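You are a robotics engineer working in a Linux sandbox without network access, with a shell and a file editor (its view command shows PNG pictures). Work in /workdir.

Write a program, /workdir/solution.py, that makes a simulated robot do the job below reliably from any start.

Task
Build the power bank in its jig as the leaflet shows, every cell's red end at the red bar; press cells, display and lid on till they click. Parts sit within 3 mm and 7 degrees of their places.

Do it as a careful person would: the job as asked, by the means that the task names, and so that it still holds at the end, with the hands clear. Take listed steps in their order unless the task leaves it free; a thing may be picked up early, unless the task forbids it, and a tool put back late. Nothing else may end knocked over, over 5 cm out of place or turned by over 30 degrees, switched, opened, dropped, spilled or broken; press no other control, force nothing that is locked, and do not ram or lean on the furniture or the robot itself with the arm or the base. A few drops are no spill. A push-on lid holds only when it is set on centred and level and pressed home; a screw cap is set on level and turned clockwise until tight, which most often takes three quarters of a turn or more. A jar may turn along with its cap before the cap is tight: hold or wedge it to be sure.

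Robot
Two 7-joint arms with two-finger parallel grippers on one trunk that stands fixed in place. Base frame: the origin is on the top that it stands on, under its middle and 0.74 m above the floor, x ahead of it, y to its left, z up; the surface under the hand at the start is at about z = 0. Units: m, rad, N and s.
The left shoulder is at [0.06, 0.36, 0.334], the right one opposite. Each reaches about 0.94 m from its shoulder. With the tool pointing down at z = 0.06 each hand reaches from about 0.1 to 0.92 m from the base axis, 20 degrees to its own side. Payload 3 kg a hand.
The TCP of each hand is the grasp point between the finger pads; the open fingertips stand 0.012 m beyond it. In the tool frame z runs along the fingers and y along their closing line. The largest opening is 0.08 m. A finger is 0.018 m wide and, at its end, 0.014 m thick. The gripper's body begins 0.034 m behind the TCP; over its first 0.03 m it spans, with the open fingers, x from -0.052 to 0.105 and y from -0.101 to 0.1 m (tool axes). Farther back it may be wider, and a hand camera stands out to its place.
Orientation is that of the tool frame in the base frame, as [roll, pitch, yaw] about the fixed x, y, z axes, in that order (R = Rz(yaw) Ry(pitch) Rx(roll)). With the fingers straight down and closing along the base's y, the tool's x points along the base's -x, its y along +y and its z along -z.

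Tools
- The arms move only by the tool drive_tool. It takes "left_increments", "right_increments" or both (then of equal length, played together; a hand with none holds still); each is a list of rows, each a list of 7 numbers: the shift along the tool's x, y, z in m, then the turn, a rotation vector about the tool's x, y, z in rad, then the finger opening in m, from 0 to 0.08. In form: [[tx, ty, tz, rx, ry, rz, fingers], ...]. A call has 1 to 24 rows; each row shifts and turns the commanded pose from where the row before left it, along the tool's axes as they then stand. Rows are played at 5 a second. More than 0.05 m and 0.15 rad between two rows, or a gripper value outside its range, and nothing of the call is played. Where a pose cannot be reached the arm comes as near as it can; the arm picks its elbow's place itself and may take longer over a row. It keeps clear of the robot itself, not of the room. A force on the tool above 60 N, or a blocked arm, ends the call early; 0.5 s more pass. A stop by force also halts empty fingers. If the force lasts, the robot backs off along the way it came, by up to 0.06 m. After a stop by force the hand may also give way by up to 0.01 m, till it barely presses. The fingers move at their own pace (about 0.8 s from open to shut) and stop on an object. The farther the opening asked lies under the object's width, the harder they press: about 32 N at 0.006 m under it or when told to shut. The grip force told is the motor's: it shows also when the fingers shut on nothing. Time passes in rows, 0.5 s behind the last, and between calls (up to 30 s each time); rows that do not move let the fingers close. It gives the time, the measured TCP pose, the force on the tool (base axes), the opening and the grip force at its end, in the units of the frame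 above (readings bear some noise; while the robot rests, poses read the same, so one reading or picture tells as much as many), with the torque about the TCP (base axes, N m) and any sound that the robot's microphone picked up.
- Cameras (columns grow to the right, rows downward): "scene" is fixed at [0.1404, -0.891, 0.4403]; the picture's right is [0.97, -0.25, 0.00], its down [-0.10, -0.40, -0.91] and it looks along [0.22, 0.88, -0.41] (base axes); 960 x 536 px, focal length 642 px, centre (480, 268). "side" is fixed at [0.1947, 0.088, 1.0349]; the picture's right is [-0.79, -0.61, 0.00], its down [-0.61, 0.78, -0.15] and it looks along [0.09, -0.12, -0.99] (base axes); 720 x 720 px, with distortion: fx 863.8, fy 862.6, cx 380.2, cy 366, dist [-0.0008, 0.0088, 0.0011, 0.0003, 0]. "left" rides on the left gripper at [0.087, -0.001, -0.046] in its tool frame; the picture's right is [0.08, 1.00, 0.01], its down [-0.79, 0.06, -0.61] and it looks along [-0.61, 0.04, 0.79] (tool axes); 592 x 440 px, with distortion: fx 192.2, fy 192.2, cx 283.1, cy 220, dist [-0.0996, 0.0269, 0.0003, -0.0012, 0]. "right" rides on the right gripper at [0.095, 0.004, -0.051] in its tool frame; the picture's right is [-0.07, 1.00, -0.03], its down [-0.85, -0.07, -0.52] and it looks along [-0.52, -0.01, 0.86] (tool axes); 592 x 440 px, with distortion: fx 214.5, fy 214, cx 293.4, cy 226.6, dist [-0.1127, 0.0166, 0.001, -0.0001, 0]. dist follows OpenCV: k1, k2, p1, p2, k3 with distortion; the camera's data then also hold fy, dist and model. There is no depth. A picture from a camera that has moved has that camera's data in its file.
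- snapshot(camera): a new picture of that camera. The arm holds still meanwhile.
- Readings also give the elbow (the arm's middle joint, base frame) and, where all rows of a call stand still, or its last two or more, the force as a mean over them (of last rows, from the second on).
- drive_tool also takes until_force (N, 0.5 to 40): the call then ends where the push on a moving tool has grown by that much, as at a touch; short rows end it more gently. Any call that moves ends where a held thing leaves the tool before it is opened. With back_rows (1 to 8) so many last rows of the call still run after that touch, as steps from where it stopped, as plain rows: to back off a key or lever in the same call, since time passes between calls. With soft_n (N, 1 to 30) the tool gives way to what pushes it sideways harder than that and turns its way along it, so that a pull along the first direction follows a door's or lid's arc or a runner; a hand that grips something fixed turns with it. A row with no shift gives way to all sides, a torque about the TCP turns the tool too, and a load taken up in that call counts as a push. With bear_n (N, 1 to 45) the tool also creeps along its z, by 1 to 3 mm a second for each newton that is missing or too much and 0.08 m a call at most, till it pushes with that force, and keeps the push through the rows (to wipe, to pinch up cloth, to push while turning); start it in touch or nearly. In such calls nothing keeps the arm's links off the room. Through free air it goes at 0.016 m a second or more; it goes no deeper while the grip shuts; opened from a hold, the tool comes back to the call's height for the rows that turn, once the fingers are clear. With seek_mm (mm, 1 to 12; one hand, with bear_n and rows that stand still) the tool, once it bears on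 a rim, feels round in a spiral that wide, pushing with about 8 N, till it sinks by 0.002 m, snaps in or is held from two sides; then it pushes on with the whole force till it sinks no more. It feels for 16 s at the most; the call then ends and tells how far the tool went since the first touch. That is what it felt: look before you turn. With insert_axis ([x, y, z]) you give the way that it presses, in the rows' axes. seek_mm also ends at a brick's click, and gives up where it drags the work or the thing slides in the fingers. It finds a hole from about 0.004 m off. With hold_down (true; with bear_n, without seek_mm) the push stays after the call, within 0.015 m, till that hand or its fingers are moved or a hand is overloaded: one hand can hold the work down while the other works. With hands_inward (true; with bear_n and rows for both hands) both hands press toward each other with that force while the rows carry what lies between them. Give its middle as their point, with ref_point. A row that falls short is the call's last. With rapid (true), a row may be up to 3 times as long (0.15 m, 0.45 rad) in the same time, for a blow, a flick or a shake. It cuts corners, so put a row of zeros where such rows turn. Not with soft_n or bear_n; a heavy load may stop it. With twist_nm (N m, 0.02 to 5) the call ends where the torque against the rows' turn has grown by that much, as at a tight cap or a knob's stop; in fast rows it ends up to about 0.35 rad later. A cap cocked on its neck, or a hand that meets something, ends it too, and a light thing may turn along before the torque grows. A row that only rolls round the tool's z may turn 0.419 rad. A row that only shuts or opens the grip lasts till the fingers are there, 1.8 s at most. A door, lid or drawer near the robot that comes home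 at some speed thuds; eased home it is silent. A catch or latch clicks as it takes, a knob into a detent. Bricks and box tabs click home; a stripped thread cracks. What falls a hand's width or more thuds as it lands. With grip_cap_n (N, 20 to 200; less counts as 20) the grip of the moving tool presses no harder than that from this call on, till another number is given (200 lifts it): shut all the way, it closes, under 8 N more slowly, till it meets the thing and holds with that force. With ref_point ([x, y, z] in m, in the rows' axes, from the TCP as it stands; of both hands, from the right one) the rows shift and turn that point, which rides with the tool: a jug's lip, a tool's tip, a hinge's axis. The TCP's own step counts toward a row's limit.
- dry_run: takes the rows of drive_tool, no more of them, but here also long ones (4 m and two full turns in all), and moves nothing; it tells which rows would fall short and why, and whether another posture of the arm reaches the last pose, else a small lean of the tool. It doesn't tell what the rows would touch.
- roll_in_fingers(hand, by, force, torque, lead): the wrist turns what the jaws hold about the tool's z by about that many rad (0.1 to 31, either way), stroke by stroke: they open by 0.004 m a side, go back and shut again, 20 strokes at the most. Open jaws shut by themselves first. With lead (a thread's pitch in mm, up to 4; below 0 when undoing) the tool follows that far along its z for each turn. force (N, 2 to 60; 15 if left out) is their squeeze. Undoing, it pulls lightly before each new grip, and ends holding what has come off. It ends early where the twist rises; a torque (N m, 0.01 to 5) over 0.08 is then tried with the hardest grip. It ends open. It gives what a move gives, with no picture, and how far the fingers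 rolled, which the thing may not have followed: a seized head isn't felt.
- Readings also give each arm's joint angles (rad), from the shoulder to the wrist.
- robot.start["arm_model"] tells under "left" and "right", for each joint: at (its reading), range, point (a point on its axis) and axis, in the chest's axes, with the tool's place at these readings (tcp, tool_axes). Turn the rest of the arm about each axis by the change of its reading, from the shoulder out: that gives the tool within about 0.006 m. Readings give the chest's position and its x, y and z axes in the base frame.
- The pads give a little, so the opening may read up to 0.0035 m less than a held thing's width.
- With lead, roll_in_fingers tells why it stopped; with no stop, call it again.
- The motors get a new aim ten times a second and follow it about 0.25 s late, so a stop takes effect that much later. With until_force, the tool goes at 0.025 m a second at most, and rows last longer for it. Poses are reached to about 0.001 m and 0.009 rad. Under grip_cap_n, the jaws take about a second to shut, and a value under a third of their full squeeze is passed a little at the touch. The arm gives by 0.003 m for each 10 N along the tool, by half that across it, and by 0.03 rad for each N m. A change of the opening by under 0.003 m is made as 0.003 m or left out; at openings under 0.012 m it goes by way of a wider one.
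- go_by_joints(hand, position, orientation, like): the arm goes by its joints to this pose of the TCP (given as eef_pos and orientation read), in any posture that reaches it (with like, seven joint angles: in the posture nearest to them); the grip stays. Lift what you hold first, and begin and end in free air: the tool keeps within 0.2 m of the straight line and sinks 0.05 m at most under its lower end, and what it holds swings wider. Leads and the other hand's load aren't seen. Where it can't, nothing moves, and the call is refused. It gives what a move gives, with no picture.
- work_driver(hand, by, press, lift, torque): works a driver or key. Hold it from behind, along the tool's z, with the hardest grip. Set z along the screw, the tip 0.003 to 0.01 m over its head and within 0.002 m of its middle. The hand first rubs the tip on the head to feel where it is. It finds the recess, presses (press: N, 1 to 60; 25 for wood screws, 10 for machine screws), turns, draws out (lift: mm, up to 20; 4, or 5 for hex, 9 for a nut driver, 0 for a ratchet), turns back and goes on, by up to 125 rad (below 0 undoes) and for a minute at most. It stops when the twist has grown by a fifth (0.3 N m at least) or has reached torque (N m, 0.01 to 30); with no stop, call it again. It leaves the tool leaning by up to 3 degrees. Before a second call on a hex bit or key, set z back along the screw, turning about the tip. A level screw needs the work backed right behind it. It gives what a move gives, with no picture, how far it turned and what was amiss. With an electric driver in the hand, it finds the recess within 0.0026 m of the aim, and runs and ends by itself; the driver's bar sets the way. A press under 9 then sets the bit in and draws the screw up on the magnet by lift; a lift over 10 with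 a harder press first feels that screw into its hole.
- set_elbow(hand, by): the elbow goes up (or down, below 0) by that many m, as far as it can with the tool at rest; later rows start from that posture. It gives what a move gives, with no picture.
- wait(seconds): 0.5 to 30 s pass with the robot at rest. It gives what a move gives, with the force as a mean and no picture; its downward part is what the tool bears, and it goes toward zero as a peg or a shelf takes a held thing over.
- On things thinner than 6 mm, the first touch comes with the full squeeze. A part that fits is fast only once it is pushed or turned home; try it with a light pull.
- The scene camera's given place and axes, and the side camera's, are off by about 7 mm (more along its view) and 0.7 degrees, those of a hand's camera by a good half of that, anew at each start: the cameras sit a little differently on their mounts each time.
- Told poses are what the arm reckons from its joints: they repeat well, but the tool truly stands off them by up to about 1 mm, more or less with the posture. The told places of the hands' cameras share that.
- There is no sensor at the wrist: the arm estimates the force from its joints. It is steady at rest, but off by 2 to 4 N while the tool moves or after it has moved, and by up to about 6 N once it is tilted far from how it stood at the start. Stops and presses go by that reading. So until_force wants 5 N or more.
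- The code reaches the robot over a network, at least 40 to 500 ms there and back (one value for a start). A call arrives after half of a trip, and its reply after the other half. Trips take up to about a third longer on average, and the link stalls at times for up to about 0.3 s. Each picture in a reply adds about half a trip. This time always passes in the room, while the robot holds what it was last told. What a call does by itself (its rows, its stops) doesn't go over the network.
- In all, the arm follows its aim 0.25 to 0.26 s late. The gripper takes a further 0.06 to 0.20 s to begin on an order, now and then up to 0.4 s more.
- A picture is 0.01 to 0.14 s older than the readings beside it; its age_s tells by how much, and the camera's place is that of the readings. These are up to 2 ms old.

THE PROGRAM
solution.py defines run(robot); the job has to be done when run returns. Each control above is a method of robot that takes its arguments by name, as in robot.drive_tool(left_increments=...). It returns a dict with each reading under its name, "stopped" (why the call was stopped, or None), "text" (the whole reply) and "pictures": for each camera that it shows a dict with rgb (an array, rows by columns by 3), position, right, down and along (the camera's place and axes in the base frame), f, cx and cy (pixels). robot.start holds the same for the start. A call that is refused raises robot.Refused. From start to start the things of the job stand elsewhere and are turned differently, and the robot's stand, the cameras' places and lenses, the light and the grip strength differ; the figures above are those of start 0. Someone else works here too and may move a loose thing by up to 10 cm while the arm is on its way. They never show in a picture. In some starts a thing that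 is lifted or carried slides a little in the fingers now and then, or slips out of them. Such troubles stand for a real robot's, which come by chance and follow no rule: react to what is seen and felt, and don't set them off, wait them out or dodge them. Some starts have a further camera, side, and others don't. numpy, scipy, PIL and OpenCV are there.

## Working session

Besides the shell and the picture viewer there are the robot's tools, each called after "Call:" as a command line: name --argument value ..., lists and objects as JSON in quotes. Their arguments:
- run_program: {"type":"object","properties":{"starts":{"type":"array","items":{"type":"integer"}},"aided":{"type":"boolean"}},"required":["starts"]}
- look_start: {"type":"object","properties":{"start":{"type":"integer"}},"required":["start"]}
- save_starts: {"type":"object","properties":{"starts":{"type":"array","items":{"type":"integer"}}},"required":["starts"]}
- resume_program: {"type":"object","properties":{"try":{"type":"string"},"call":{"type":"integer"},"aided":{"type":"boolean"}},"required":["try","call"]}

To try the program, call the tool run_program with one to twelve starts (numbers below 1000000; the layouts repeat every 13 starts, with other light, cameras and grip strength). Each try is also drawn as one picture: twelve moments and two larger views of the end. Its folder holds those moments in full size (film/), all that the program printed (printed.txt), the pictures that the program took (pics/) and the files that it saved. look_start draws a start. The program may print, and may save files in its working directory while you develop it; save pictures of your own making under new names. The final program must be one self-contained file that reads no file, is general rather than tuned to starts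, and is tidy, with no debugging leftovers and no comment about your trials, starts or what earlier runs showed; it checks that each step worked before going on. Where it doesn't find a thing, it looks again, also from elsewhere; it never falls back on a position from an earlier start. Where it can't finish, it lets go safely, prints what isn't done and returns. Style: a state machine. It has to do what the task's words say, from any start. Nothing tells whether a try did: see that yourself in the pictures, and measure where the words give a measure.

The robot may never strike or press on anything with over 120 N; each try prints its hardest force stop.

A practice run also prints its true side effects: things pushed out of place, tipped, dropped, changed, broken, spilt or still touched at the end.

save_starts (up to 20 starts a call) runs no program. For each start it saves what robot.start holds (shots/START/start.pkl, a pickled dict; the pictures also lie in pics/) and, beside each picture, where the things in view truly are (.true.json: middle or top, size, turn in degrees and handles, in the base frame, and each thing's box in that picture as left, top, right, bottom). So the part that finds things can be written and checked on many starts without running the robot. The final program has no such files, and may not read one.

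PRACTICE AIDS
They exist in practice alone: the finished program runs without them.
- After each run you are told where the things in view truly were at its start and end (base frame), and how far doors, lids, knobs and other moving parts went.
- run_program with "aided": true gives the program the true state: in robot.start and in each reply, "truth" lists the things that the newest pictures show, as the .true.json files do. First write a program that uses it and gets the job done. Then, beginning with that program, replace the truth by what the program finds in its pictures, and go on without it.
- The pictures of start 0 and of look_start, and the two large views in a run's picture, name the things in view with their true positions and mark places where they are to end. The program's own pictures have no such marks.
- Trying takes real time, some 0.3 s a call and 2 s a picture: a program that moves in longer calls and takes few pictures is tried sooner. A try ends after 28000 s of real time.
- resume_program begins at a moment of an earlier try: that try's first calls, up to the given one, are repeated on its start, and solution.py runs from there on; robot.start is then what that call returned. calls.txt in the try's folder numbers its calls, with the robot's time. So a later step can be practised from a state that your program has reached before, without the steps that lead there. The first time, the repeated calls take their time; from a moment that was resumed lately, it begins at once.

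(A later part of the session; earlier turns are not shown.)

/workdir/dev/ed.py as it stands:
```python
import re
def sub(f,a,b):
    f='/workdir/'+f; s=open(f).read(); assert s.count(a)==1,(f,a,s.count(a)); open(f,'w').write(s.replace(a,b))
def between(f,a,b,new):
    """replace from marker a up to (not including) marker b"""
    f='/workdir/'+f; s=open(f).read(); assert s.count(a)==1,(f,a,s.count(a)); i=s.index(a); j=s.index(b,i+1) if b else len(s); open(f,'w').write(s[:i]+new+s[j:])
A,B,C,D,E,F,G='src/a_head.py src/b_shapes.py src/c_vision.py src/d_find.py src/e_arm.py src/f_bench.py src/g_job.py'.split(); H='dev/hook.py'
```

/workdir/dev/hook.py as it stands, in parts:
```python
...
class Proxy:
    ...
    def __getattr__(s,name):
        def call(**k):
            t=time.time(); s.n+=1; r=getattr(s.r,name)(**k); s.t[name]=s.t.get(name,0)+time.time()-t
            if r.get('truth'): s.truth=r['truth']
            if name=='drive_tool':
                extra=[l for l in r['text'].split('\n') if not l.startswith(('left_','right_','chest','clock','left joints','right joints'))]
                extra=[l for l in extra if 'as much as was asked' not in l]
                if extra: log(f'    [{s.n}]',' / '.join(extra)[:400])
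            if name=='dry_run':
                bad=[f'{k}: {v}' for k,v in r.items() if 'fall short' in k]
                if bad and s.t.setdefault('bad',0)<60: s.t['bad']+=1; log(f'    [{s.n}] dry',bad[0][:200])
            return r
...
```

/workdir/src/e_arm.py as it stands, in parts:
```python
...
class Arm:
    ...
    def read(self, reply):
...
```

```bash
cd /workdir && python - <<'EOF'
exec(open('/workdir/dev/ed.py').read())
sub(H,"if 'as much as was asked' not in l]","if 'as much as was asked' not in l and not l.startswith('stops so far')]")
EOF
for k in 0 12; do awk '/step 5 /{s=1} s' runs/013_start$k/log.txt | grep -v "sight\|home\|recover\|base\|\] stops so" | cut -c1-150 | head -14; done; grep -B8 -A3 "passed its" runs/013_start0/log.txt | cut -c1-170 | head -16; for k in 0 4 5; do grep "TRUTH\|== step" runs/013_start$k/log.txt | head -8; done; awk '/step 5 /{s=1} /step 11/{s=0} s' runs/013_start8/log.txt | grep "approach\|gap 6.\.\|gap 17" | cut -c1-120
```

```text
== step 5 cell call 312 t 606
  approach right grip 65 at 0 cost 1.2 drop 6.7 [209.  57.  26.] [0.   0.   3.44] [-0.   -0.    1.69]
    [326] feel [-0.29  0.27 -1.32] z 24.99 F [0.  0.1 0.2] gap 72.60
  grasp gap-width -0.82 hold [   0.06   -0.25  -12.36    0.     -0.1  -179.83]
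  bring hold change [-0.05 -0.09 -0.   -0.    0.    0.04]
    [338] feel [0.13 0.38 1.23] z 38.92 F [ 2.1 -1.1 -0.7] gap 63.70
    [340] the right tool went since the first touch: [0.0008, 0.0017, -0.0001] / stops so far: 1, the hardest at 60 N
    [340] seek [1.23 1.97 0.93] z 38.62 F [-3.1 -1.4  6.7] gap 63.70
    [342] feel [1.33 1.57 1.03] z 38.72 F [ 0.1 -1.  -1.1] gap 63.70
  !! insert [342] the cell doesn't go in
  bring hold change [-0.   -0.01 -0.   -0.    0.    0.04]
    [351] feel [ 0.14 -0.33  1.23] z 38.92 F [ 1.2  0.  -1.5] gap 63.70
    [353] the right tool went since the first touch: [0.0005, 0.0024, 0.0] / stops so far: 1, the hardest at 60 N
    [353] seek [1.25 2.27 0.93] z 38.62 F [-0.4 -2.7  6.6] gap 63.70
== step 5 cell call 346 t 596
    [349] dry left hand would fall short: row 6, 7, 8 (row 6: the arm would meet the robot's body; short by 0.033 m and 0.733 rad; another posture of 
  approach left grip 18 at 0 cost 1.4 drop 5.1 [234. 121.  20.] [ 0.   -0.    0.02] [-0.   -0.   -3.04]
    [361] feel [ 0.21  0.28 -0.15] z 19.83 F [-0.9  0.6  0.5] gap 24.10
  grasp gap-width -1.54 hold [ 0.36 -0.03 -8.77 -0.17  0.   90.2 ]
  bring hold change [-0.    0.04 -0.   -0.    0.    0.08]
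    [374] feel [ 0.48 -0.59  9.79] z 40.28 F [-2.2 -0.1  1.3] gap 16.30
    [376] the left tool went since the first touch: [0.0002, 0.0046, -0.0003]
    [376] seek [0.59 4.11 9.3 ] z 39.79 F [-2.  -1.8  6.6] gap 16.30
    [378] feel [0.89 4.11 9.5 ] z 39.98 F [-0.3  0.3  2.3] gap 16.30
  !! insert [378] the cell doesn't go in
  bring hold change [ 0.    0.02 -0.    0.    0.    0.03]
    [386] feel [0.5 0.6 9.6] z 40.08 F [-1.4  1.1  1. ] gap 16.30
    [388] the left tool went since the first touch: [-0.0007, 0.0039, -0.0004]
  make_room -> approach
    sight [123, 126] [ 0.23  0.08 -0.03 -0.   -0.   -0.01] [0.8  0.82] foot 7.79
    sight [123, 126, 129] [-0.19 -0.16  0.12  0.   -0.    0.02] [0.75 0.87 0.8 ] foot 7.91
    home 1 [ 0.1   0.05  0.23  0.55  0.6  -4.19]
  approach right grip 14 at 0 cost 0.7 drop 0.0 [282. -72.  36.] [-0.    0.    0.24] [ 0.   -0.    1.74]
    [131] feel [-0.11  0.05  0.17] z 36.65 F [ 1.3 -0.2 -1.4] gap 25.40
  grasp gap-width -0.35 hold [   0.57    0.15  -29.38   -0.      0.09 -179.89]
  bring hold change [ 0.07  0.01 -0.   -0.    0.   -0.04]
    [138] stops so far: 1, the hardest at 60 N / stopped in row 8 (right hand): the force on the tool passed its limit at 60 N (the readings are from after the stop); the
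    [138] feel [-0.36 -0.94  2.23] z 29.25 F [-0.8  0.  -1.6] gap 13.20
    [139] stops so far: 1, the hardest at 60 N
    [140] stops so far: 1, the hardest at 60 N
== step 0 shell call 118 t 301
== step 0 shell call 140 t 338
== step 1 red bar call 173 t 382
== step 2 black bar call 207 t 434
== step 3 board call 238 t 480
== step 4 port plate call 277 t 556
    [302] TRUTH off [ 0.61  0.59 -1.37] tilt 0
== step 5 cell call 312 t 606
== step 0 shell call 118 t 274
    [146] TRUTH off [-0.1   0.32 -1.75] tilt 0
    [148] TRUTH off [-0.36  0.38 -1.68] tilt 0
== step 1 red bar call 156 t 338
== step 2 black bar call 188 t 379
    [206] TRUTH off [-0.27  0.56 -0.73] tilt 2
    [211] TRUTH off [-0.83 -0.09 -1.3 ] tilt 2
    [213] TRUTH off [-1.12  0.19 -1.42] tilt 2
== step 0 shell call 118 t 256
== step 1 red bar call 151 t 296
== step 2 black bar call 183 t 336
== step 3 board call 213 t 371
    [234] TRUTH off [-0.1  -0.18  1.5 ] tilt 2
    [238] TRUTH off [-1.39  0.47  1.11] tilt 2
    [240] TRUTH off [-1.36 -0.06  1.58] tilt 2
    [247] TRUTH off [-1.26 -0.29  1.49] tilt 1
  approach left grip 65 at 0 cost 0.7 drop 7.1 [412.  80.  23.] [-0.   -0.   -1.67] [-0.    0.   -1.66]
    [330] feel [0.38 0.06 0.21] z 36.52 F [-2.   1.2  2. ] gap 68.00
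  approach left grip 65 at 0 cost 0.7 drop 7.1 [417. 134.  23.] [ 0.    0.   -1.67] [-0.    0.   -1.66]
    [373] feel [ 0.12  0.44 -0.01] z 36.52 F [-0.4  2.   1.2] gap 68.00
  approach right grip 65 at 0 cost 1.4 drop 7.1 [187.  78.  19.] [0.   0.   3.41] [-0.    0.    1.48]
    [415] feel [-0.05  0.28  0.57] z 37.78 F [ 0.4 -0.6  2.2] gap 67.70
  approach right grip 65 at 0 cost 2.0 drop 7.1 [123. 150.  19.] [0.   0.   3.46] [-0.    0.    1.48]
    [465] feel [0.07 0.14 0.05] z 37.10 F [-0.1 -0.9  4.4] gap 67.70
  approach left grip 65 at 0 cost 1.1 drop 7.1 [338. 289.  19.] [ 0.  -0.  -1.3] [-0.    0.   -1.66]
    [509] feel [ 0.2  -0.2   0.23] z 37.12 F [-1.7  0.2  1.8] gap 68.00
  approach left grip 65 at 0 cost 1.2 drop 7.1 [467. 279.  19.] [0.   0.   0.85] [-0.    0.   -1.66]
    [553] feel [-0.09  0.09  0.35] z 37.32 F [-1.9 -0.5  1.7] gap 67.70
```

```bash
cd /workdir && wc -l src/* dev/*.py && cat mk.sh && cat src/g_job.py
```

```text
    72 src/a_head.py
   328 src/b_shapes.py
   385 src/c_vision.py
   195 src/d_find.py
   139 src/e_arm.py
   216 src/f_bench.py
   396 src/g_job.py
    48 dev/ba0.py
    47 dev/ba1.py
    51 dev/dims.py
     7 dev/ed.py
   103 dev/hook.py
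    63 dev/lab.py
    22 dev/m0.py
    17 dev/t1.py
    32 dev/t10.py
    18 dev/t2.py
    15 dev/t3.py
    23 dev/t4.py
    12 dev/t5.py
    23 dev/t6.py
    11 dev/t7.py
    14 dev/t8.py
     8 dev/t9.py
    15 dev/vlib.py
    23 dev/x1.py
    35 dev/x2.py
    15 dev/x3.py
    15 dev/x4.py
    43 dev/xlib.py
  2391 total
#!/bin/bash
# ./mk.sh [until] [resume state file]   -> dev solution;   ./mk.sh final -> clean solution
cd /workdir
if [ "$1" = final ]; then cat src/*.py > solution.py; else cat src/*.py dev/hook.py > solution.py; echo "UNTIL=${1:-99}; RESUME='$2'" >> solution.py; [ -n "$3" ] && cat $3 >> solution.py; fi
python -c "exec(open('solution.py').read())" && wc -l solution.py


# ------------------------------------------------------------------------------------------- the job

# Places of the camera for the left hand (x, y, yaw, pitch); those of the right hand mirror them.
OVERVIEW = [(370, 370, 0, 0.45), (370, 210, 0, 0.45), (370, 50, 0, 0.45), (220, 20, -0.9, 0.45),
            (200, 130, -0.6, 0.55), (300, 250, 0, 0.58), (300, 380, 0, 0.58)]
ORBIT = [(0.5, 0), (0.5, 0.5), (-0.5, 0.5), (-0.5, 0), (-1.5, 0), (-1.5, 0.5), (-2.5, 0.3), (-2.5, 0)]
CLOSE_UP = [(0, -50), (0, 50), (1, 40), (1, -30), (2, -50), (2, 50)]    # quarter turns, place along the jig
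OVERVIEW_HEIGHT = 260
NEAR = np.array([0.1, 0.1, 0.1, 3])     # poses whose columns differ by less count as one
FIRMEST = 46    # N
TRIES = 6       # setbacks that one step may have


def squared(hold, grip, scale):
    """A part's pose in tool axes once the pads have turned it square and pushed it to the middle."""
    across = hold[:3, :3] @ grip.across
    turn = np.cross(across, Y) * np.sign(across[1]) * (abs(across[1]) > 0.95)
    pivot = carry(hold, scale * np.array(grip.at))
    return pose(pivot * (1, 0, 1), turn) @ pose(-pivot) @ hold


def nearest_same(kind, target, to):
    """Of the poses that leave a part as it is at the target, the one that is turned least from another."""
    if kind in ("cell", "button", "reflector"):
        axis = 1 if kind == "cell" else 2
        return nudged(to, np.r_[target[:3, 3] - to[:3, 3], turn_between(to[:3, axis], target[:3, axis])])
    return min((target @ same for same in SAME.get(kind, SPINS[:1])), key=lambda T: np.linalg.norm(difference(T, to)[3:]))


class Job:
    """The state machine: each state is a method that returns the next one."""

    def __init__(self, robot):
        self.robot = robot
        self.arms = [Arm(robot, name) for name in ("right", "left")]
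        self.bench = Bench(self.arms)
        self.steps = list(STEPS)
        self.part = self.move = self.hold = self.aside = self.last_seen = None
        self.setbacks, self.tried = 0, []

    def run(self):
        state = self.start
        while state:
            try:
                state = state()
            except (Setback, self.robot.Refused) as trouble:
                print(f"Setback: {trouble}")
                self.setbacks += 1
                state = self.recover if self.setbacks < TRIES else self.give_up

    # Getting about

    def way(self, arm, goal, then=()):
        """Stops that take the hand and what it holds to a pose, clear of everything; None if there are none."""
        points = hand_points(arm.opening)
        held = self.part if self.hold is not None and arm is self.arm else None
        if held:
            points = np.r_[points, carry(self.hold, skin(held.scale * held.shape.solids, 8))]
        for height, detour in itertools.product((70, 140, 230, 330), (False, True)):
            up, over = (raised(end, max(0, self.bench.level + height - end[2, 3])) for end in (arm.aim, goal))
            halfway = (arm.coordinates(up) + arm.coordinates(over)) / 2
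            stops = [up, *[tool_pose((330, 0.6 * halfway[1], halfway[2]), halfway[6])] * detour, over]
            needed = min(8, self.bench.clearance(carry(up, points), held) - 1)
            if all(self.bench.clearance(carry(T, points), held) > needed for T in arm.between(up, stops[1:], 30, 0.25)):
                if arm.reaches(*stops, goal, *then):
                    return [*stops, goal]
                if detour:
                    return None
        return None

    def go(self, goal, arm=None, **options):
        arm = arm or self.arm
        stops = self.way(arm, goal)
        if not stops:
            raise Setback(f"the {arm.name} hand has no clear way")
        arm.drive(*stops, stride=45 if self.hold is None else 30, **options)
        if np.linalg.norm(difference(arm.pose, goal) * (1, 1, 1, 100, 100, 100)) > 5 and "out of reach" not in arm.text:
            arm.aim = arm.pose
            arm.drive(goal, **options)

    def park(self, arm):
        place = tool_pose((370, 460 * arm.side, 380), -arm.side * np.pi / 2)
        if np.linalg.norm(difference(arm.aim, place)) > 5:
            self.go(place, arm)

    def use(self, arm):
        self.park(self.arms[arm is self.arms[0]])
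        self.arm = arm

    def look_from(self, eye, yaw, pitch=0.4):
        """A picture from a place, or from as near to it as the hand gets."""
        arm = self.arm
        inward = unit((300 * X - eye) * (1, 1, 0))
        for higher, aside, turn in itertools.product((0, 50, 120), (0, 40, 80, 140), (0, 0.8, -0.8, 1.6, -1.6)):
            tool = arm.eye_at(eye + higher * Z + aside * inward, yaw + turn, pitch)
            if arm.strain(tool) < 1 and self.bench.clearance(carry(tool, hand_points(WIDEST))) > 8:
                if stops := self.way(arm, tool):
                    arm.drive(*stops, rest=1)
                    return arm.look()
        raise Setback("no place to look from")

    def look_round(self, place, yaw):
        """Pictures of a place from both sides."""
        side = carry(pose(turn=yaw * Z), 70 * Y)
        eyes = [np.r_[place[:2], self.bench.level + 145] + way * side for way in (1, -1)]
        return [self.look_from(eye, yaw) for eye in sorted(eyes, key=lambda eye: np.linalg.norm(eye - self.arm.aim[:3, 3]))]

    # What the states share

    @property
    def step(self):
        return self.steps[0]

    @property
    def base(self):
        return next(thing for thing in self.bench.parts if thing.kind == self.step.base)

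    @property
    def seat(self):
        if self.aside is not None:
            return self.aside
        return self.base.pose @ pose(self.bench.scale * np.array(self.step.at))

    @property
    def seated_tool(self):
        """The tool's pose when the part that it holds is in its seat."""
        return nearest_same(self.part.kind, self.seat, self.move.place @ self.hold) @ inverse(self.hold)

    @property
    def yaw(self):
        return self.arm.coordinates(self.arm.aim)[6]

    def overview(self, arm):
        self.use(arm)
        for x, y, yaw, pitch in OVERVIEW:
            self.go(arm.eye_at(np.array([x, y * arm.side, OVERVIEW_HEIGHT]), yaw * arm.side, pitch), rest=1)
            yield arm.look()

    def refit_assembly(self, views):
        """The shell has some play in the jig and takes the other parts along; the board has some of its own."""
        for thing in self.bench.built:
            if thing.kind in ("shell", "board"):
                before = thing.pose
                fit(thing, views, stiffness((0.3, 0.3, 0.01), (1e-4, 1e-4, 0.005)), others=self.bench.parts, reaches=(2, 1.5, 1.5))
                for other in self.bench.built[1:] if thing.kind == "shell" else ():
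                    other.pose = thing.pose @ inverse(before) @ other.pose

    def sight(self, part, views, span):
        """Fits a resting part to fresh pictures. Tells whether they, and the newest above all, bear it out."""
        others = self.bench.parts
        slide(part, views, lattice((span, 5), (span, 5), (span / 2, 1), (0, 0), (0, 0), (span / 80, 1)), others)
        fit(part, views, stiffness((3, 3, 3), (0.1, 0.1, 0.1)), others=others, reaches=(3, 2, 1.5))
        part.pose = levelled(part)
        fit(part, views, stiffness((3, 3, 3), (1e-4, 1e-4, 0.1)), others=others, reaches=(1.5, 1.5))
        return min(agreement(part, some, others)[0] for some in (views, views[-1:])) > 0.4

    def choose_move(self):
        """Picks the best way to take the part to its seat that hasn't just gone wrong. Tells whether there is one."""
        for move in itertools.islice(moves(self.bench, self.arms, self.part, self.seat), 60):
            if not any(move.arm is old.arm and np.allclose(move.pick / NEAR, old.pick / NEAR, atol=1) for old in self.tried):
                self.use(move.arm)
                over_pick, over_seat = raised(move.pick, 60), raised(move.place, 50)
                if self.way(move.arm, over_pick, then=(move.pick, over_pick, over_seat, move.place)):
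                    self.move = move
                    self.tried.append(move)
                    return True
        return False

    def holding(self):
        return self.hold is not None and max(0.3, self.width - 4) < self.arm.gap < self.width + 2.5

    @property
    def width(self):
        return self.part.scale * self.move.grip.width

    def let_go(self):
        arm = self.arm
        self.part.pose, self.hold = arm.pose @ self.hold, None
        arm.drive(opening=max(self.width, arm.gap) + 2 * LET_GO, rest=2)
        arm.drive(raised(arm.aim, 6), raised(arm.aim, 22), stride=6)

    def lose(self):
        """Strikes off the part in hand, which isn't where it should be."""
        self.bench.loose.remove(self.part)
        self.last_seen = self.part.middle
        return Setback(f"the {self.part.kind} isn't where it was")

    # The states

    def start(self):
        for arm in self.arms:
            x, y, z = arm.aim[:3, 3]
            arm.drive(raised(arm.aim, max(0, 330 - z)), tool_pose((410, y, 340)), opening=WIDEST)
        return self.survey

    def survey(self):
        bench, views, rigs = self.bench, [], [arm.rig for arm in self.arms]
        for arm in self.arms:
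            views += self.overview(arm)
            for yaw, pitch in ORBIT:
                arm.drive(arm.eye_at(310 * X, yaw * arm.side, pitch, 240), rest=1)
                views.append(arm.look())
            balance_colours(arm.rig, views)
        calibrate_by_landmarks(views, rigs)
        bench.plan = Plan(views, bench.level + 10)
        bench.find_fixtures(bench.plan)
        bench.find_jig(bench.plan)
        if not bench.jig:
            raise Setback("the jig isn't in sight")
        calibrate_by_edges([bench.jig], views, rigs)
        bench.measure()
        bench.find_parts(bench.plan)
        for arm in self.arms[::-1]:
            self.use(arm)
            for quarters, along in CLOSE_UP:
                tool = tool_pose(bench.jig.place((along, 0, 62)), heading(bench.jig.pose[:3, 1]) - arm.side * quarters * np.pi / 2)
                views.append(self.look_from(carry(tool, arm.rig.camera[:3, 3]), arm.coordinates(tool)[6], 0))
        calibrate_by_edges([thing for thing in bench.parts if thing.kind in ("jig", "shell", "lid", "board")], views, rigs)
        bench.measure()
        for thing in bench.parts:
            thing.pose = levelled(thing)
        return self.next_step

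    def next_step(self):
        if not self.steps:
            return self.finish
        bench, self.aside = self.bench, None
        wanted = [thing for thing in bench.loose if thing.kind == self.step.kind]
        if not wanted or self.last_seen is not None:
            return self.search
        for self.part in bench.in_the_way(wanted[0].at(self.seat)):
            if self.part not in wanted:
                return self.make_room
        for self.part in sorted(wanted, key=lambda thing: np.linalg.norm(thing.middle - self.seat[:3, 3])):
            if self.choose_move():
                return self.approach
        return self.make_room

    def make_room(self):
        """Lays a part on a free place: it is in the way, or can't be gripped well where it is."""
        for self.aside in itertools.islice(self.bench.free_places(self.part), 0, 60, 10):
            if self.choose_move():
                return self.approach
        self.tried = []
        raise Setback(f"no hand gets at the {self.part.kind}")

    def search(self):
        """Looks for missing parts: first round the place where one was last seen, then all over the bench."""
        bench, place, self.last_seen = self.bench, self.last_seen, None
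        if place is not None:
            self.use(max(self.arms, key=lambda arm: arm.side * place[1] + 100 * (arm is self.arm)))
            eyes = np.c_[place[:2] + circle(75)[::3], np.full(4, bench.level + 200)]
            bench.find_parts(Plan([self.look_from(eye, self.arm.easy_yaw(place)) for eye in eyes], bench.level + 10))
        else:
            self.setbacks += 1
            bench.plan, bench.loose = Plan([view for arm in self.arms for view in self.overview(arm)], bench.level + 10), []
            bench.find_parts(bench.plan)
            if self.step.kind not in [thing.kind for thing in bench.loose]:
                raise Setback(f"no {self.step.kind} is in sight")
        return self.next_step

    def approach(self):
        arm, part, planned = self.arm, self.part, self.part.pose

        def pick():
            return nearest_same(part.kind, part.pose, planned) @ inverse(planned) @ self.move.pick

        views = self.look_round(part.middle, arm.coordinates(self.move.pick)[6])
        if not self.sight(part, views, 4):
            raise self.lose()
        back = part.scale * (part.shape.high[2] - self.move.grip.at[2]) + 4
        self.go(backed(pick(), back + 3), opening=opening_for(self.move.grip, part.scale), rest=2)
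        if not self.sight(part, views + [arm.look()], 1):
            raise self.lose()
        self.move = self.move._replace(pick=pick())
        arm.home_in(backed(self.move.pick, back), [TIP * Z], 0.8)
        return self.grasp

    def grasp(self):
        arm, part = self.arm, self.part
        arm.feel(self.move.pick, stride=3, until_force=TOUCH + 2)
        if np.linalg.norm(difference(arm.pose, self.move.pick)[:3]) > 2:
            raise Setback(f"the fingers met something beside the {part.kind}")
        arm.drive(opening=0, rest=2)
        view = arm.look()
        part.pose = view.tool @ squared(inverse(view.tool) @ part.pose, self.move.grip, part.scale)
        fit(part, [view], stiffness((1, 0.3, 0.01), (1e-4, 1e-4, 0.01), view.tool[:3, :3]), others=self.bench.parts, reaches=(2, 1.5, 1.5))
        self.hold = inverse(view.tool) @ part.pose
        if not self.holding():
            raise Setback(f"the fingers didn't close on the {part.kind}")
        arm.clicked = False
        arm.drive(raised(arm.aim, 16), stride=4)
        return self.bring

    def bring(self):
        arm, part = self.arm, self.part
        self.go(raised(self.seated_tool, self.step.entry + 15), rest=1)
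        if not self.holding():
            raise Setback(f"the {part.kind} isn't in the fingers")
        view = arm.look()
        part.pose = view.tool @ self.hold
        fit(part, [view], stiffness((1, 0.3, 0.01), (1e-4, 1e-4, 0.01), view.tool[:3, :3]), reaches=(2, 1.5, 1.5))
        self.hold = inverse(view.tool) @ part.pose
        return self.insert if self.aside is None else self.lay_aside

    def lay_aside(self):
        self.arm.feel(raised(self.seated_tool, -2), stride=3, until_force=TOUCH)
        self.let_go()
        return self.next_step

    def insert(self):
        arm, part = self.arm, self.part
        tool = raised(self.seated_tool, self.move.drop)

        def lowered():
            arm.feel(raised(arm.aim, tool[2, 3] - 0.6 - arm.aim[2, 3]), stride=1.5, rest=1, until_force=TOUCH)
            return arm.pose[2, 3] - tool[2, 3] < 1.0

        over = max(self.step.entry * part.scale - self.move.drop, 0) + 1.5
        arm.home_in(raised(tool, over), part.at(self.hold).corners(), 0.4)
        arm.look()
        if not lowered():
            arm.look()
            arm.feel(rest=1, bear_n=9, seek_mm=2, insert_axis=(-arm.aim[2, :3]).tolist())
            arm.look()
            if not lowered():
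                raise Setback(f"the {part.kind} doesn't go in")
        arm.look()
        seat = self.seated_tool @ self.hold
        self.let_go()
        part.pose = seat
        return self.press if part.kind in PRESSES else self.check

    def press(self):
        arm, part = self.arm, self.part
        for at, gap in PRESSES[part.kind]:
            tool = min((tool_pose(part.place(at) + TIP * Z, heading(way * self.seat[:3, 0])) for way in (1, -1)),
                       key=lambda tool: abs(arm.coordinates(tool)[6] - self.yaw) + 9 * (arm.strain(tool) > 1))
            arm.drive(opening=gap, rest=1)
            self.go(raised(tool, 14))
            arm.feel(raised(tool, -4), stride=2, until_force=TOUCH)
            for _ in range(14):
                clicked = arm.clicked
                arm.drive(raised(arm.aim, -2.5), stride=1.3)
                if clicked and arm.force[2] > 10 or arm.force[2] > FIRMEST:
                    break
            left = arm.pose[2, 3] - tool[2, 3]
            arm.drive(raised(tool, 5), raised(tool, 25), stride=7)
            if left < 1.3 and arm.clicked:
                return self.check
        raise Setback(f"the {part.kind} doesn't click home")

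    def check(self):
        part, bench = self.part, self.bench
        views = self.look_round((part.middle + bench.jig.middle) / 2, self.yaw)
        self.refit_assembly(views)
        part.pose = seat = nearest_same(part.kind, self.seat, part.pose)
        fit(part, views, stiffness((0.5, 0.5, 0.3), (0.01, 0.01, 0.01)), others=bench.parts, reaches=(2, 1.5, 1.5))
        off = np.linalg.norm(part.corners() - part.at(seat).corners(), axis=1).max()
        share = agreement(part, views, bench.parts)[0]
        log("    verdict", np.array([off, share]), dshow(part.pose, seat))
        part.pose = pose((*part.pose[:2, 3], seat[2, 3]), heading(part.pose[:3, 0]) * Z) if part.kind in ("shell", "board") else seat
        bench.loose.remove(part)
        bench.built.append(part)
        self.steps.pop(0)
        self.setbacks, self.tried = 0, []
        return self.next_step

    def recover(self):
        arm = self.arm
        if self.holding():
            arm.drive(raised(arm.aim, 20), stride=4)
            return self.bring
        if self.hold is not None:
            seat = self.seated_tool @ self.hold
            self.let_go()
            if self.aside is None and np.linalg.norm(difference(self.part.pose, seat)[:2]) < 3:
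                self.part.pose = seat
                return self.press if self.part.kind in PRESSES else self.check
            self.lose()
        else:
            arm.drive(raised(arm.aim, 20), stride=6)
        return self.next_step if self.bench.jig else self.survey

    def give_up(self):
        print("Not done:", ", ".join(step.kind for step in self.steps))

    def finish(self):
        self.park(self.arm)


def run(robot):
    Job(robot).run()
```

```bash
cd /workdir && cat src/f_bench.py
```

```text
# ----------------------------------------------------------------------------------------- the bench

KIT = {"lid": 1, "shell": 1, "board": 1, "strap": 1, "cell": 6, "red bar": 1, "black bar": 1, "port plate": 1,
       "display": 1, "reflector": 1, "button": 1}
AMPLE = 15.0    # clearance beyond which more doesn't matter


def skin(boxes, spacing):
    """Points on the faces of boxes."""
    points = []
    for low, high in boxes:
        lines = [np.linspace(a, b, int(np.ceil((b - a) / spacing)) + 1) for a, b in zip(low, high)]
        grid = np.stack(np.meshgrid(*lines), -1).reshape(-1, 3)
        points.append(grid[((grid == low) | (grid == high)).any(1)])
    return np.concatenate(points)


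FINGER_SKIN = skin(finger_boxes(2), 4)
HAND_SKIN = skin([((-34, -105, -100), (34, 105, -31)), ((-55, -30, -110), (0, 30, -31)),
                  ((0, -25, -110), (125, 25, -28)), ((-65, -65, -300), (65, 65, -110))], 14)


def hand_points(gap):
    return np.r_[FINGER_SKIN + np.outer(np.sign(FINGER_SKIN[:, 1]), Y) * (gap / 2 - 1), HAND_SKIN]


class Bench:
    """What is known of the bench: fixtures to keep off, the jig, loose parts and those that are built in."""

    def __init__(self, arms):
        self.level, self.scale, self.jig = -4.0, 1.0, None
        self.fixtures = [Thing("trunk", np.eye(4), 1)] + [Thing("foot", pose(arm.shoulder * (1, 1, 0)), 1) for arm in arms]
        self.loose, self.built = [], []
        self.plan = None    # the last plan of the whole bench

    @property
    def parts(self):
        return ([self.jig] if self.jig else []) + self.built + self.loose

    def clearance(self, points, without=None):
        least = min(AMPLE, points[:, 2].min() - self.level)
        low, high = points.min(0) - AMPLE, points.max(0) + AMPLE
        for thing in self.fixtures + self.parts:
            corners = thing.corners()
            if thing is not without and (corners.max(0) > low).all() and (corners.min(0) < high).all():
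                near = ((points > corners.min(0) - AMPLE) & (points < corners.max(0) + AMPLE)).all(1)
                least = thing.distances(points[near]).min(initial=least)
        return least

    def find_fixtures(self, plan):
        """The leaflets stand in a row at the back, and the bench ends square to that row."""
        pattern, yaws = PATTERNS["leaflet"]
        stands = []
        for at, yaw, _ in itertools.islice(plan.matches(pattern, 1, yaws, 0.55), 12):
            offsets = [np.abs(carry(inverse(stand), at)) for stand in stands]
            if at[0] > 330 and at[1] > -400 and all(along > 450 and across < 60 for along, across, _ in offsets):
                stand = pose((*at[:2], self.level + 2), yaw * Z)
                leaflet = Thing("leaflet", stand @ pose(turn=LEAFLET[2] * X), 1)
                fit(leaflet, plan.views, stiffness((10, 10, 3), (1e-4, 1e-4, 0.03)), reaches=(10, 6, 3))
                self.fixtures.append(leaflet)
                stands.append(leaflet.pose @ pose(turn=-LEAFLET[2] * X))
        row = min(stands, key=lambda stand: abs(stand[1, 3]), default=pose(500 * X, -np.pi / 2 * Z))
        counts, ends = np.histogram(carry(inverse(row), plan.places[plan.maps[TOP] > 0.5])[:, 0], np.arange(300, 900, 5))
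        self.fixtures.append(Thing("beyond", row @ pose(ends[np.argmax(counts <= 0.15 * counts.max())] * X), 1))

    def blank_known(self, plan):
        for thing in self.fixtures:
            if thing.kind == "leaflet":
                plan.erase(carry(thing.pose, [(side * x, y, 0) for side in (1, -1) for x, y in ((216, -12), (260, 700))]))
            elif thing.kind == "beyond":
                plan.erase(thing.corners(8))
        for side in itertools.product((1, -1), repeat=2) if self.jig else ():
            plan.erase(self.jig.place(np.c_[circle(5) + np.multiply(side, JIG_SCREW[:2]), np.zeros(12)]))
        for thing in self.built + self.loose:
            plan.erase(thing.corners(1))

    def find_jig(self, plan):
        self.blank_known(plan)
        for jig, share in sightings("jig", plan, (0.93, 0.97, 1.01, 1.05, 1.09), self.level, tries=2)[:1]:
            if share > 0.4:
                self.jig = jig
                self.measure()

    def measure(self):
        self.scale = self.jig.scale
        self.level = self.jig.pose[2, 3] - self.scale * JIG_PLATE[2]

    def missing(self, kind):
        return KIT[kind] - sum(thing.kind == kind for thing in self.parts)

    def find_parts(self, plan):
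        """Adds those of the missing parts that the plan's pictures show."""
        for kind in filter(self.missing, KIT):
            self.blank_known(plan)
            level = self.level + (7 if kind in ("board", "strap") else 4)
            for thing, share in sightings(kind, plan, (self.scale,), level, self.parts, self.missing(kind) + 4):
                if self.missing(kind) and share > SURE and thing.corners()[:, 2].min() > self.level - 4:
                    self.loose.append(thing.at(levelled(thing)))

    def in_the_way(self, part):
        """The loose things that lie where a part is to come down."""
        points = part.place(skin([(part.shape.low - 3, part.shape.high + (3, 3, 15))], 3))
        points = np.r_[points, part.place(np.c_[(spots := area(*part.shape.high[:2])), np.full(len(spots), 4)])]
        return [thing for thing in self.loose if thing.distances(points).min() < 0]

    def free_places(self, part):
        """Poses in which a part can be laid on the bare top, the handiest first."""
        spots = self.plan.places[::10, ::10][self.plan.maps[TOP][::10, ::10] > 0.5]
        footprint = area(*(part.scale * part.shape.high[:2] + 12))
        handy = np.array([330, np.clip(part.middle[1], -250, 250), 0])
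        for spot in sorted(spots, key=lambda spot: np.linalg.norm((spot - handy) * (2, 1, 0))):
            for turn in (0, 0.5, -0.5, 1, -1, 1.5):
                at = pose((*spot[:2], self.level - part.scale * part.shape.low[2]), (heading(part.pose[:3, 0]) + turn) * Z)
                under = carry(at, np.c_[footprint, np.zeros(len(footprint))])
                if self.plan.maps[TOP][self.plan.index(under[:, :2])].min() > 0.5 and self.clearance(under + 12 * Z, part) > 11:
                    yield at
                    break


# --------------------------------------------------------------------------------- grips and seats

# Where the fingertips end, the line they close along, the part's width there, the room left on each side,
# and how much the grip is frowned on.
Grip = namedtuple("Grip", "at across width room cost", defaults=[0])
BAR_GRIPS = [Grip((x, 0, BAR[2] - 4.8), Y, 2 * BAR[1], 6, abs(x) / 40) for x in (0, 20, -20, 36, -36, 54, -54)]
GRIPS = {
    "shell": [Grip((bay_x(3), 0, 6.5), X, PITCH + 2 * RIB[0], 1.8)],
    "red bar": BAR_GRIPS,
    "black bar": BAR_GRIPS,
    "board": [Grip((13, np.mean(SOCKET[2:4]), 5.0), Y, SOCKET[3] - SOCKET[2] + 2 * SOCKET[4], 3)],
    "port plate": [Grip((0, 0, PLATE[2] - 4.8), X, 2 * PLATE[0], 6)],
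    "cell": [Grip((0, 0, 1.5), Y, 2 * CELL[1], 4), *[Grip((0, y, -3), X, 2 * CELL[0], 3, 0.5 + abs(y) / 40) for y in (0, 14, -14)]],
    "strap": [Grip((0, 0, -0.8), Y, 2 * STRAP[1], 3)],
    "button": [Grip((0, 0, BUTTON[1] - 5.8), Y, 2 * BUTTON[0], 3)],
    "reflector": [Grip((0, 0, REFLECTOR[1] - 4), Y, 2 * REFLECTOR[0], 3)],
    "display": [Grip((0, 0, DISPLAY[2] - 3), Y, 2 * DISPLAY[1], 3), Grip((0, 0, DISPLAY[2] - 4), X, 2 * DISPLAY[0], 3, 0.5)],
    "lid": [Grip((0, 0, HANDLE[3] - 4), Y, 2 * HANDLE[2], 6)],
}
LEANS = [(0, 0), (0, 0.25), (0, 0.5), (0.12, 0), (0, 0.75), (0.2, 0), (0.28, 0), (0.35, 0), (0.42, 0), (0, 1.0)]    # about the tool's x and y

# Turns that leave a part as it was.
SPINS = [pose(turn=turn * Z) for turn in turns(360, 15)]
SAME = {"cell": [pose(turn=turn * Y) for turn in (0, 0.3, -0.3, 0.6, -0.6, 0.9, -0.9)], "button": SPINS,
        "reflector": SPINS, "strap": SPINS[::12], "display": SPINS[::12]}

# A part, the part it sits in and where, and how far above its seat it can first touch.
Step = namedtuple("Step", "kind base at entry")
STEPS = [Step("shell", "jig", (0, 0, 0), 7),
         Step("red bar", "shell", (BAYS_X, 34.1, SHELL[4]), 11),
         Step("black bar", "shell", (BAYS_X, -34.1, SHELL[4]), 11),
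         Step("board", "shell", (66.5, 0, LEDGE[4]), 6),
         Step("port plate", "shell", (90.2, 0, SHELL[4]), 11),
         *[Step("cell", "shell", (bay_x(bay), 0, SHELL[4] + CELL[0]), 17) for bay in range(6)],
         Step("strap", "shell", (BAYS_X, 0, SHELL[4] + 2 * CELL[0]), 3),
         Step("display", "board", (*DISPLAY_AT, BOARD[2]), 3),
         Step("reflector", "board", (*LAMP_AT, BOARD[2]), 3),
         Step("button", "board", (*SWITCH_AT, SWITCH[1]), 6),
         Step("lid", "shell", (0, 0, SHELL[2]), 15)]
# Where the parts that click home are pressed, and with what gap between the fingers.
PRESSES = {"cell": [((0, 0, CELL[0]), 22)], "display": [((0, 0, DISPLAY[2]), 0)],
           "lid": [((0, 0, HANDLE[4]), 0), ((-68, 0, LID[2]), 40), ((68, 0, LID[2]), 52)]}
LET_GO = 2.0    # how far each finger opens to leave a part

# A way to move a part: the tool's poses at both ends, and how far above its seat the fingers have to let go.
Move = namedtuple("Move", "cost arm grip pick place drop")


def tool_in(grip, scale, flip, roll, pitch):
    """The tool's pose in the axes of the gripped part."""
    tips = pose(scale * np.array(grip.at) + 6 * abs(np.sin(pitch)) * Z)
    tips[:3, :3] = np.c_[np.cross(Z, flip * grip.across), flip * grip.across, -Z]
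    return backed(tips @ pose(turn=(roll, pitch, 0)), TIP)


def opening_for(grip, scale):
    return min(scale * grip.width + 2 * grip.room, WIDEST)


def moves(bench, arms, part, seat):
    """Ways to take a part to a seat with the hand clear of everything else, the more upright ones first."""
    def at_pick(tool, grip):
        points = hand_points(opening_for(grip, part.scale))
        room = min(bench.clearance(carry(backed(tool, back), points), part) for back in (0, 12))
        return (np.inf if room < 0.8 else 0.3 * max(0, 1 - room / 4)), 0

    def at_seat(tool, grip):
        points = carry(tool, hand_points(part.scale * grip.width + LET_GO))
        drop, most = 0, 11 if part.kind == "cell" else 2
        while drop < most and (room := bench.clearance(points + drop * Z, part)) < 0.1:
            drop += max(0.1 - room, 0.2)
        return (np.inf if drop >= most else 0.1 * drop), drop

    def options(at, tool, grip, judge):
        found = {arm: [] for arm in arms}
        for same in SAME.get(part.kind, SPINS[:1]):
            placed = at @ same @ tool
            strains = {arm: arm.strain(placed) for arm in arms}
            cost, drop = judge(placed, grip) if min(strains.values()) < 1 else (np.inf, 0)
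            for arm in arms:
                if strains[arm] < 1 and cost < np.inf:
                    found[arm].append((cost + strains[arm] + 2 * angle_between(placed[:3, 2], -Z), placed, drop))
        return {arm: sorted(entries, key=lambda entry: entry[0]) for arm, entries in found.items()}

    for roll, pitch in LEANS:
        found = []
        for grip, flip, sign in itertools.product(GRIPS[part.kind], (1, -1), (1, -1) if roll or pitch else (1,)):
            picks = options(part.pose, tool_in(grip, part.scale, flip, sign * roll, sign * pitch), grip, at_pick)
            if any(picks.values()):
                places = options(seat, tool_in(grip, part.scale, flip, 0, sign * pitch), grip, at_seat)
                for arm in arms:
                    cost = grip.cost + max(0, -arm.side * part.middle[1]) / 150
                    found += [Move(cost + first + second, arm, grip, pick, place, drop)
                              for first, pick, _ in picks[arm][:6] for second, place, drop in places[arm][:1]]
        yield from sorted(found, key=lambda move: move.cost)
```

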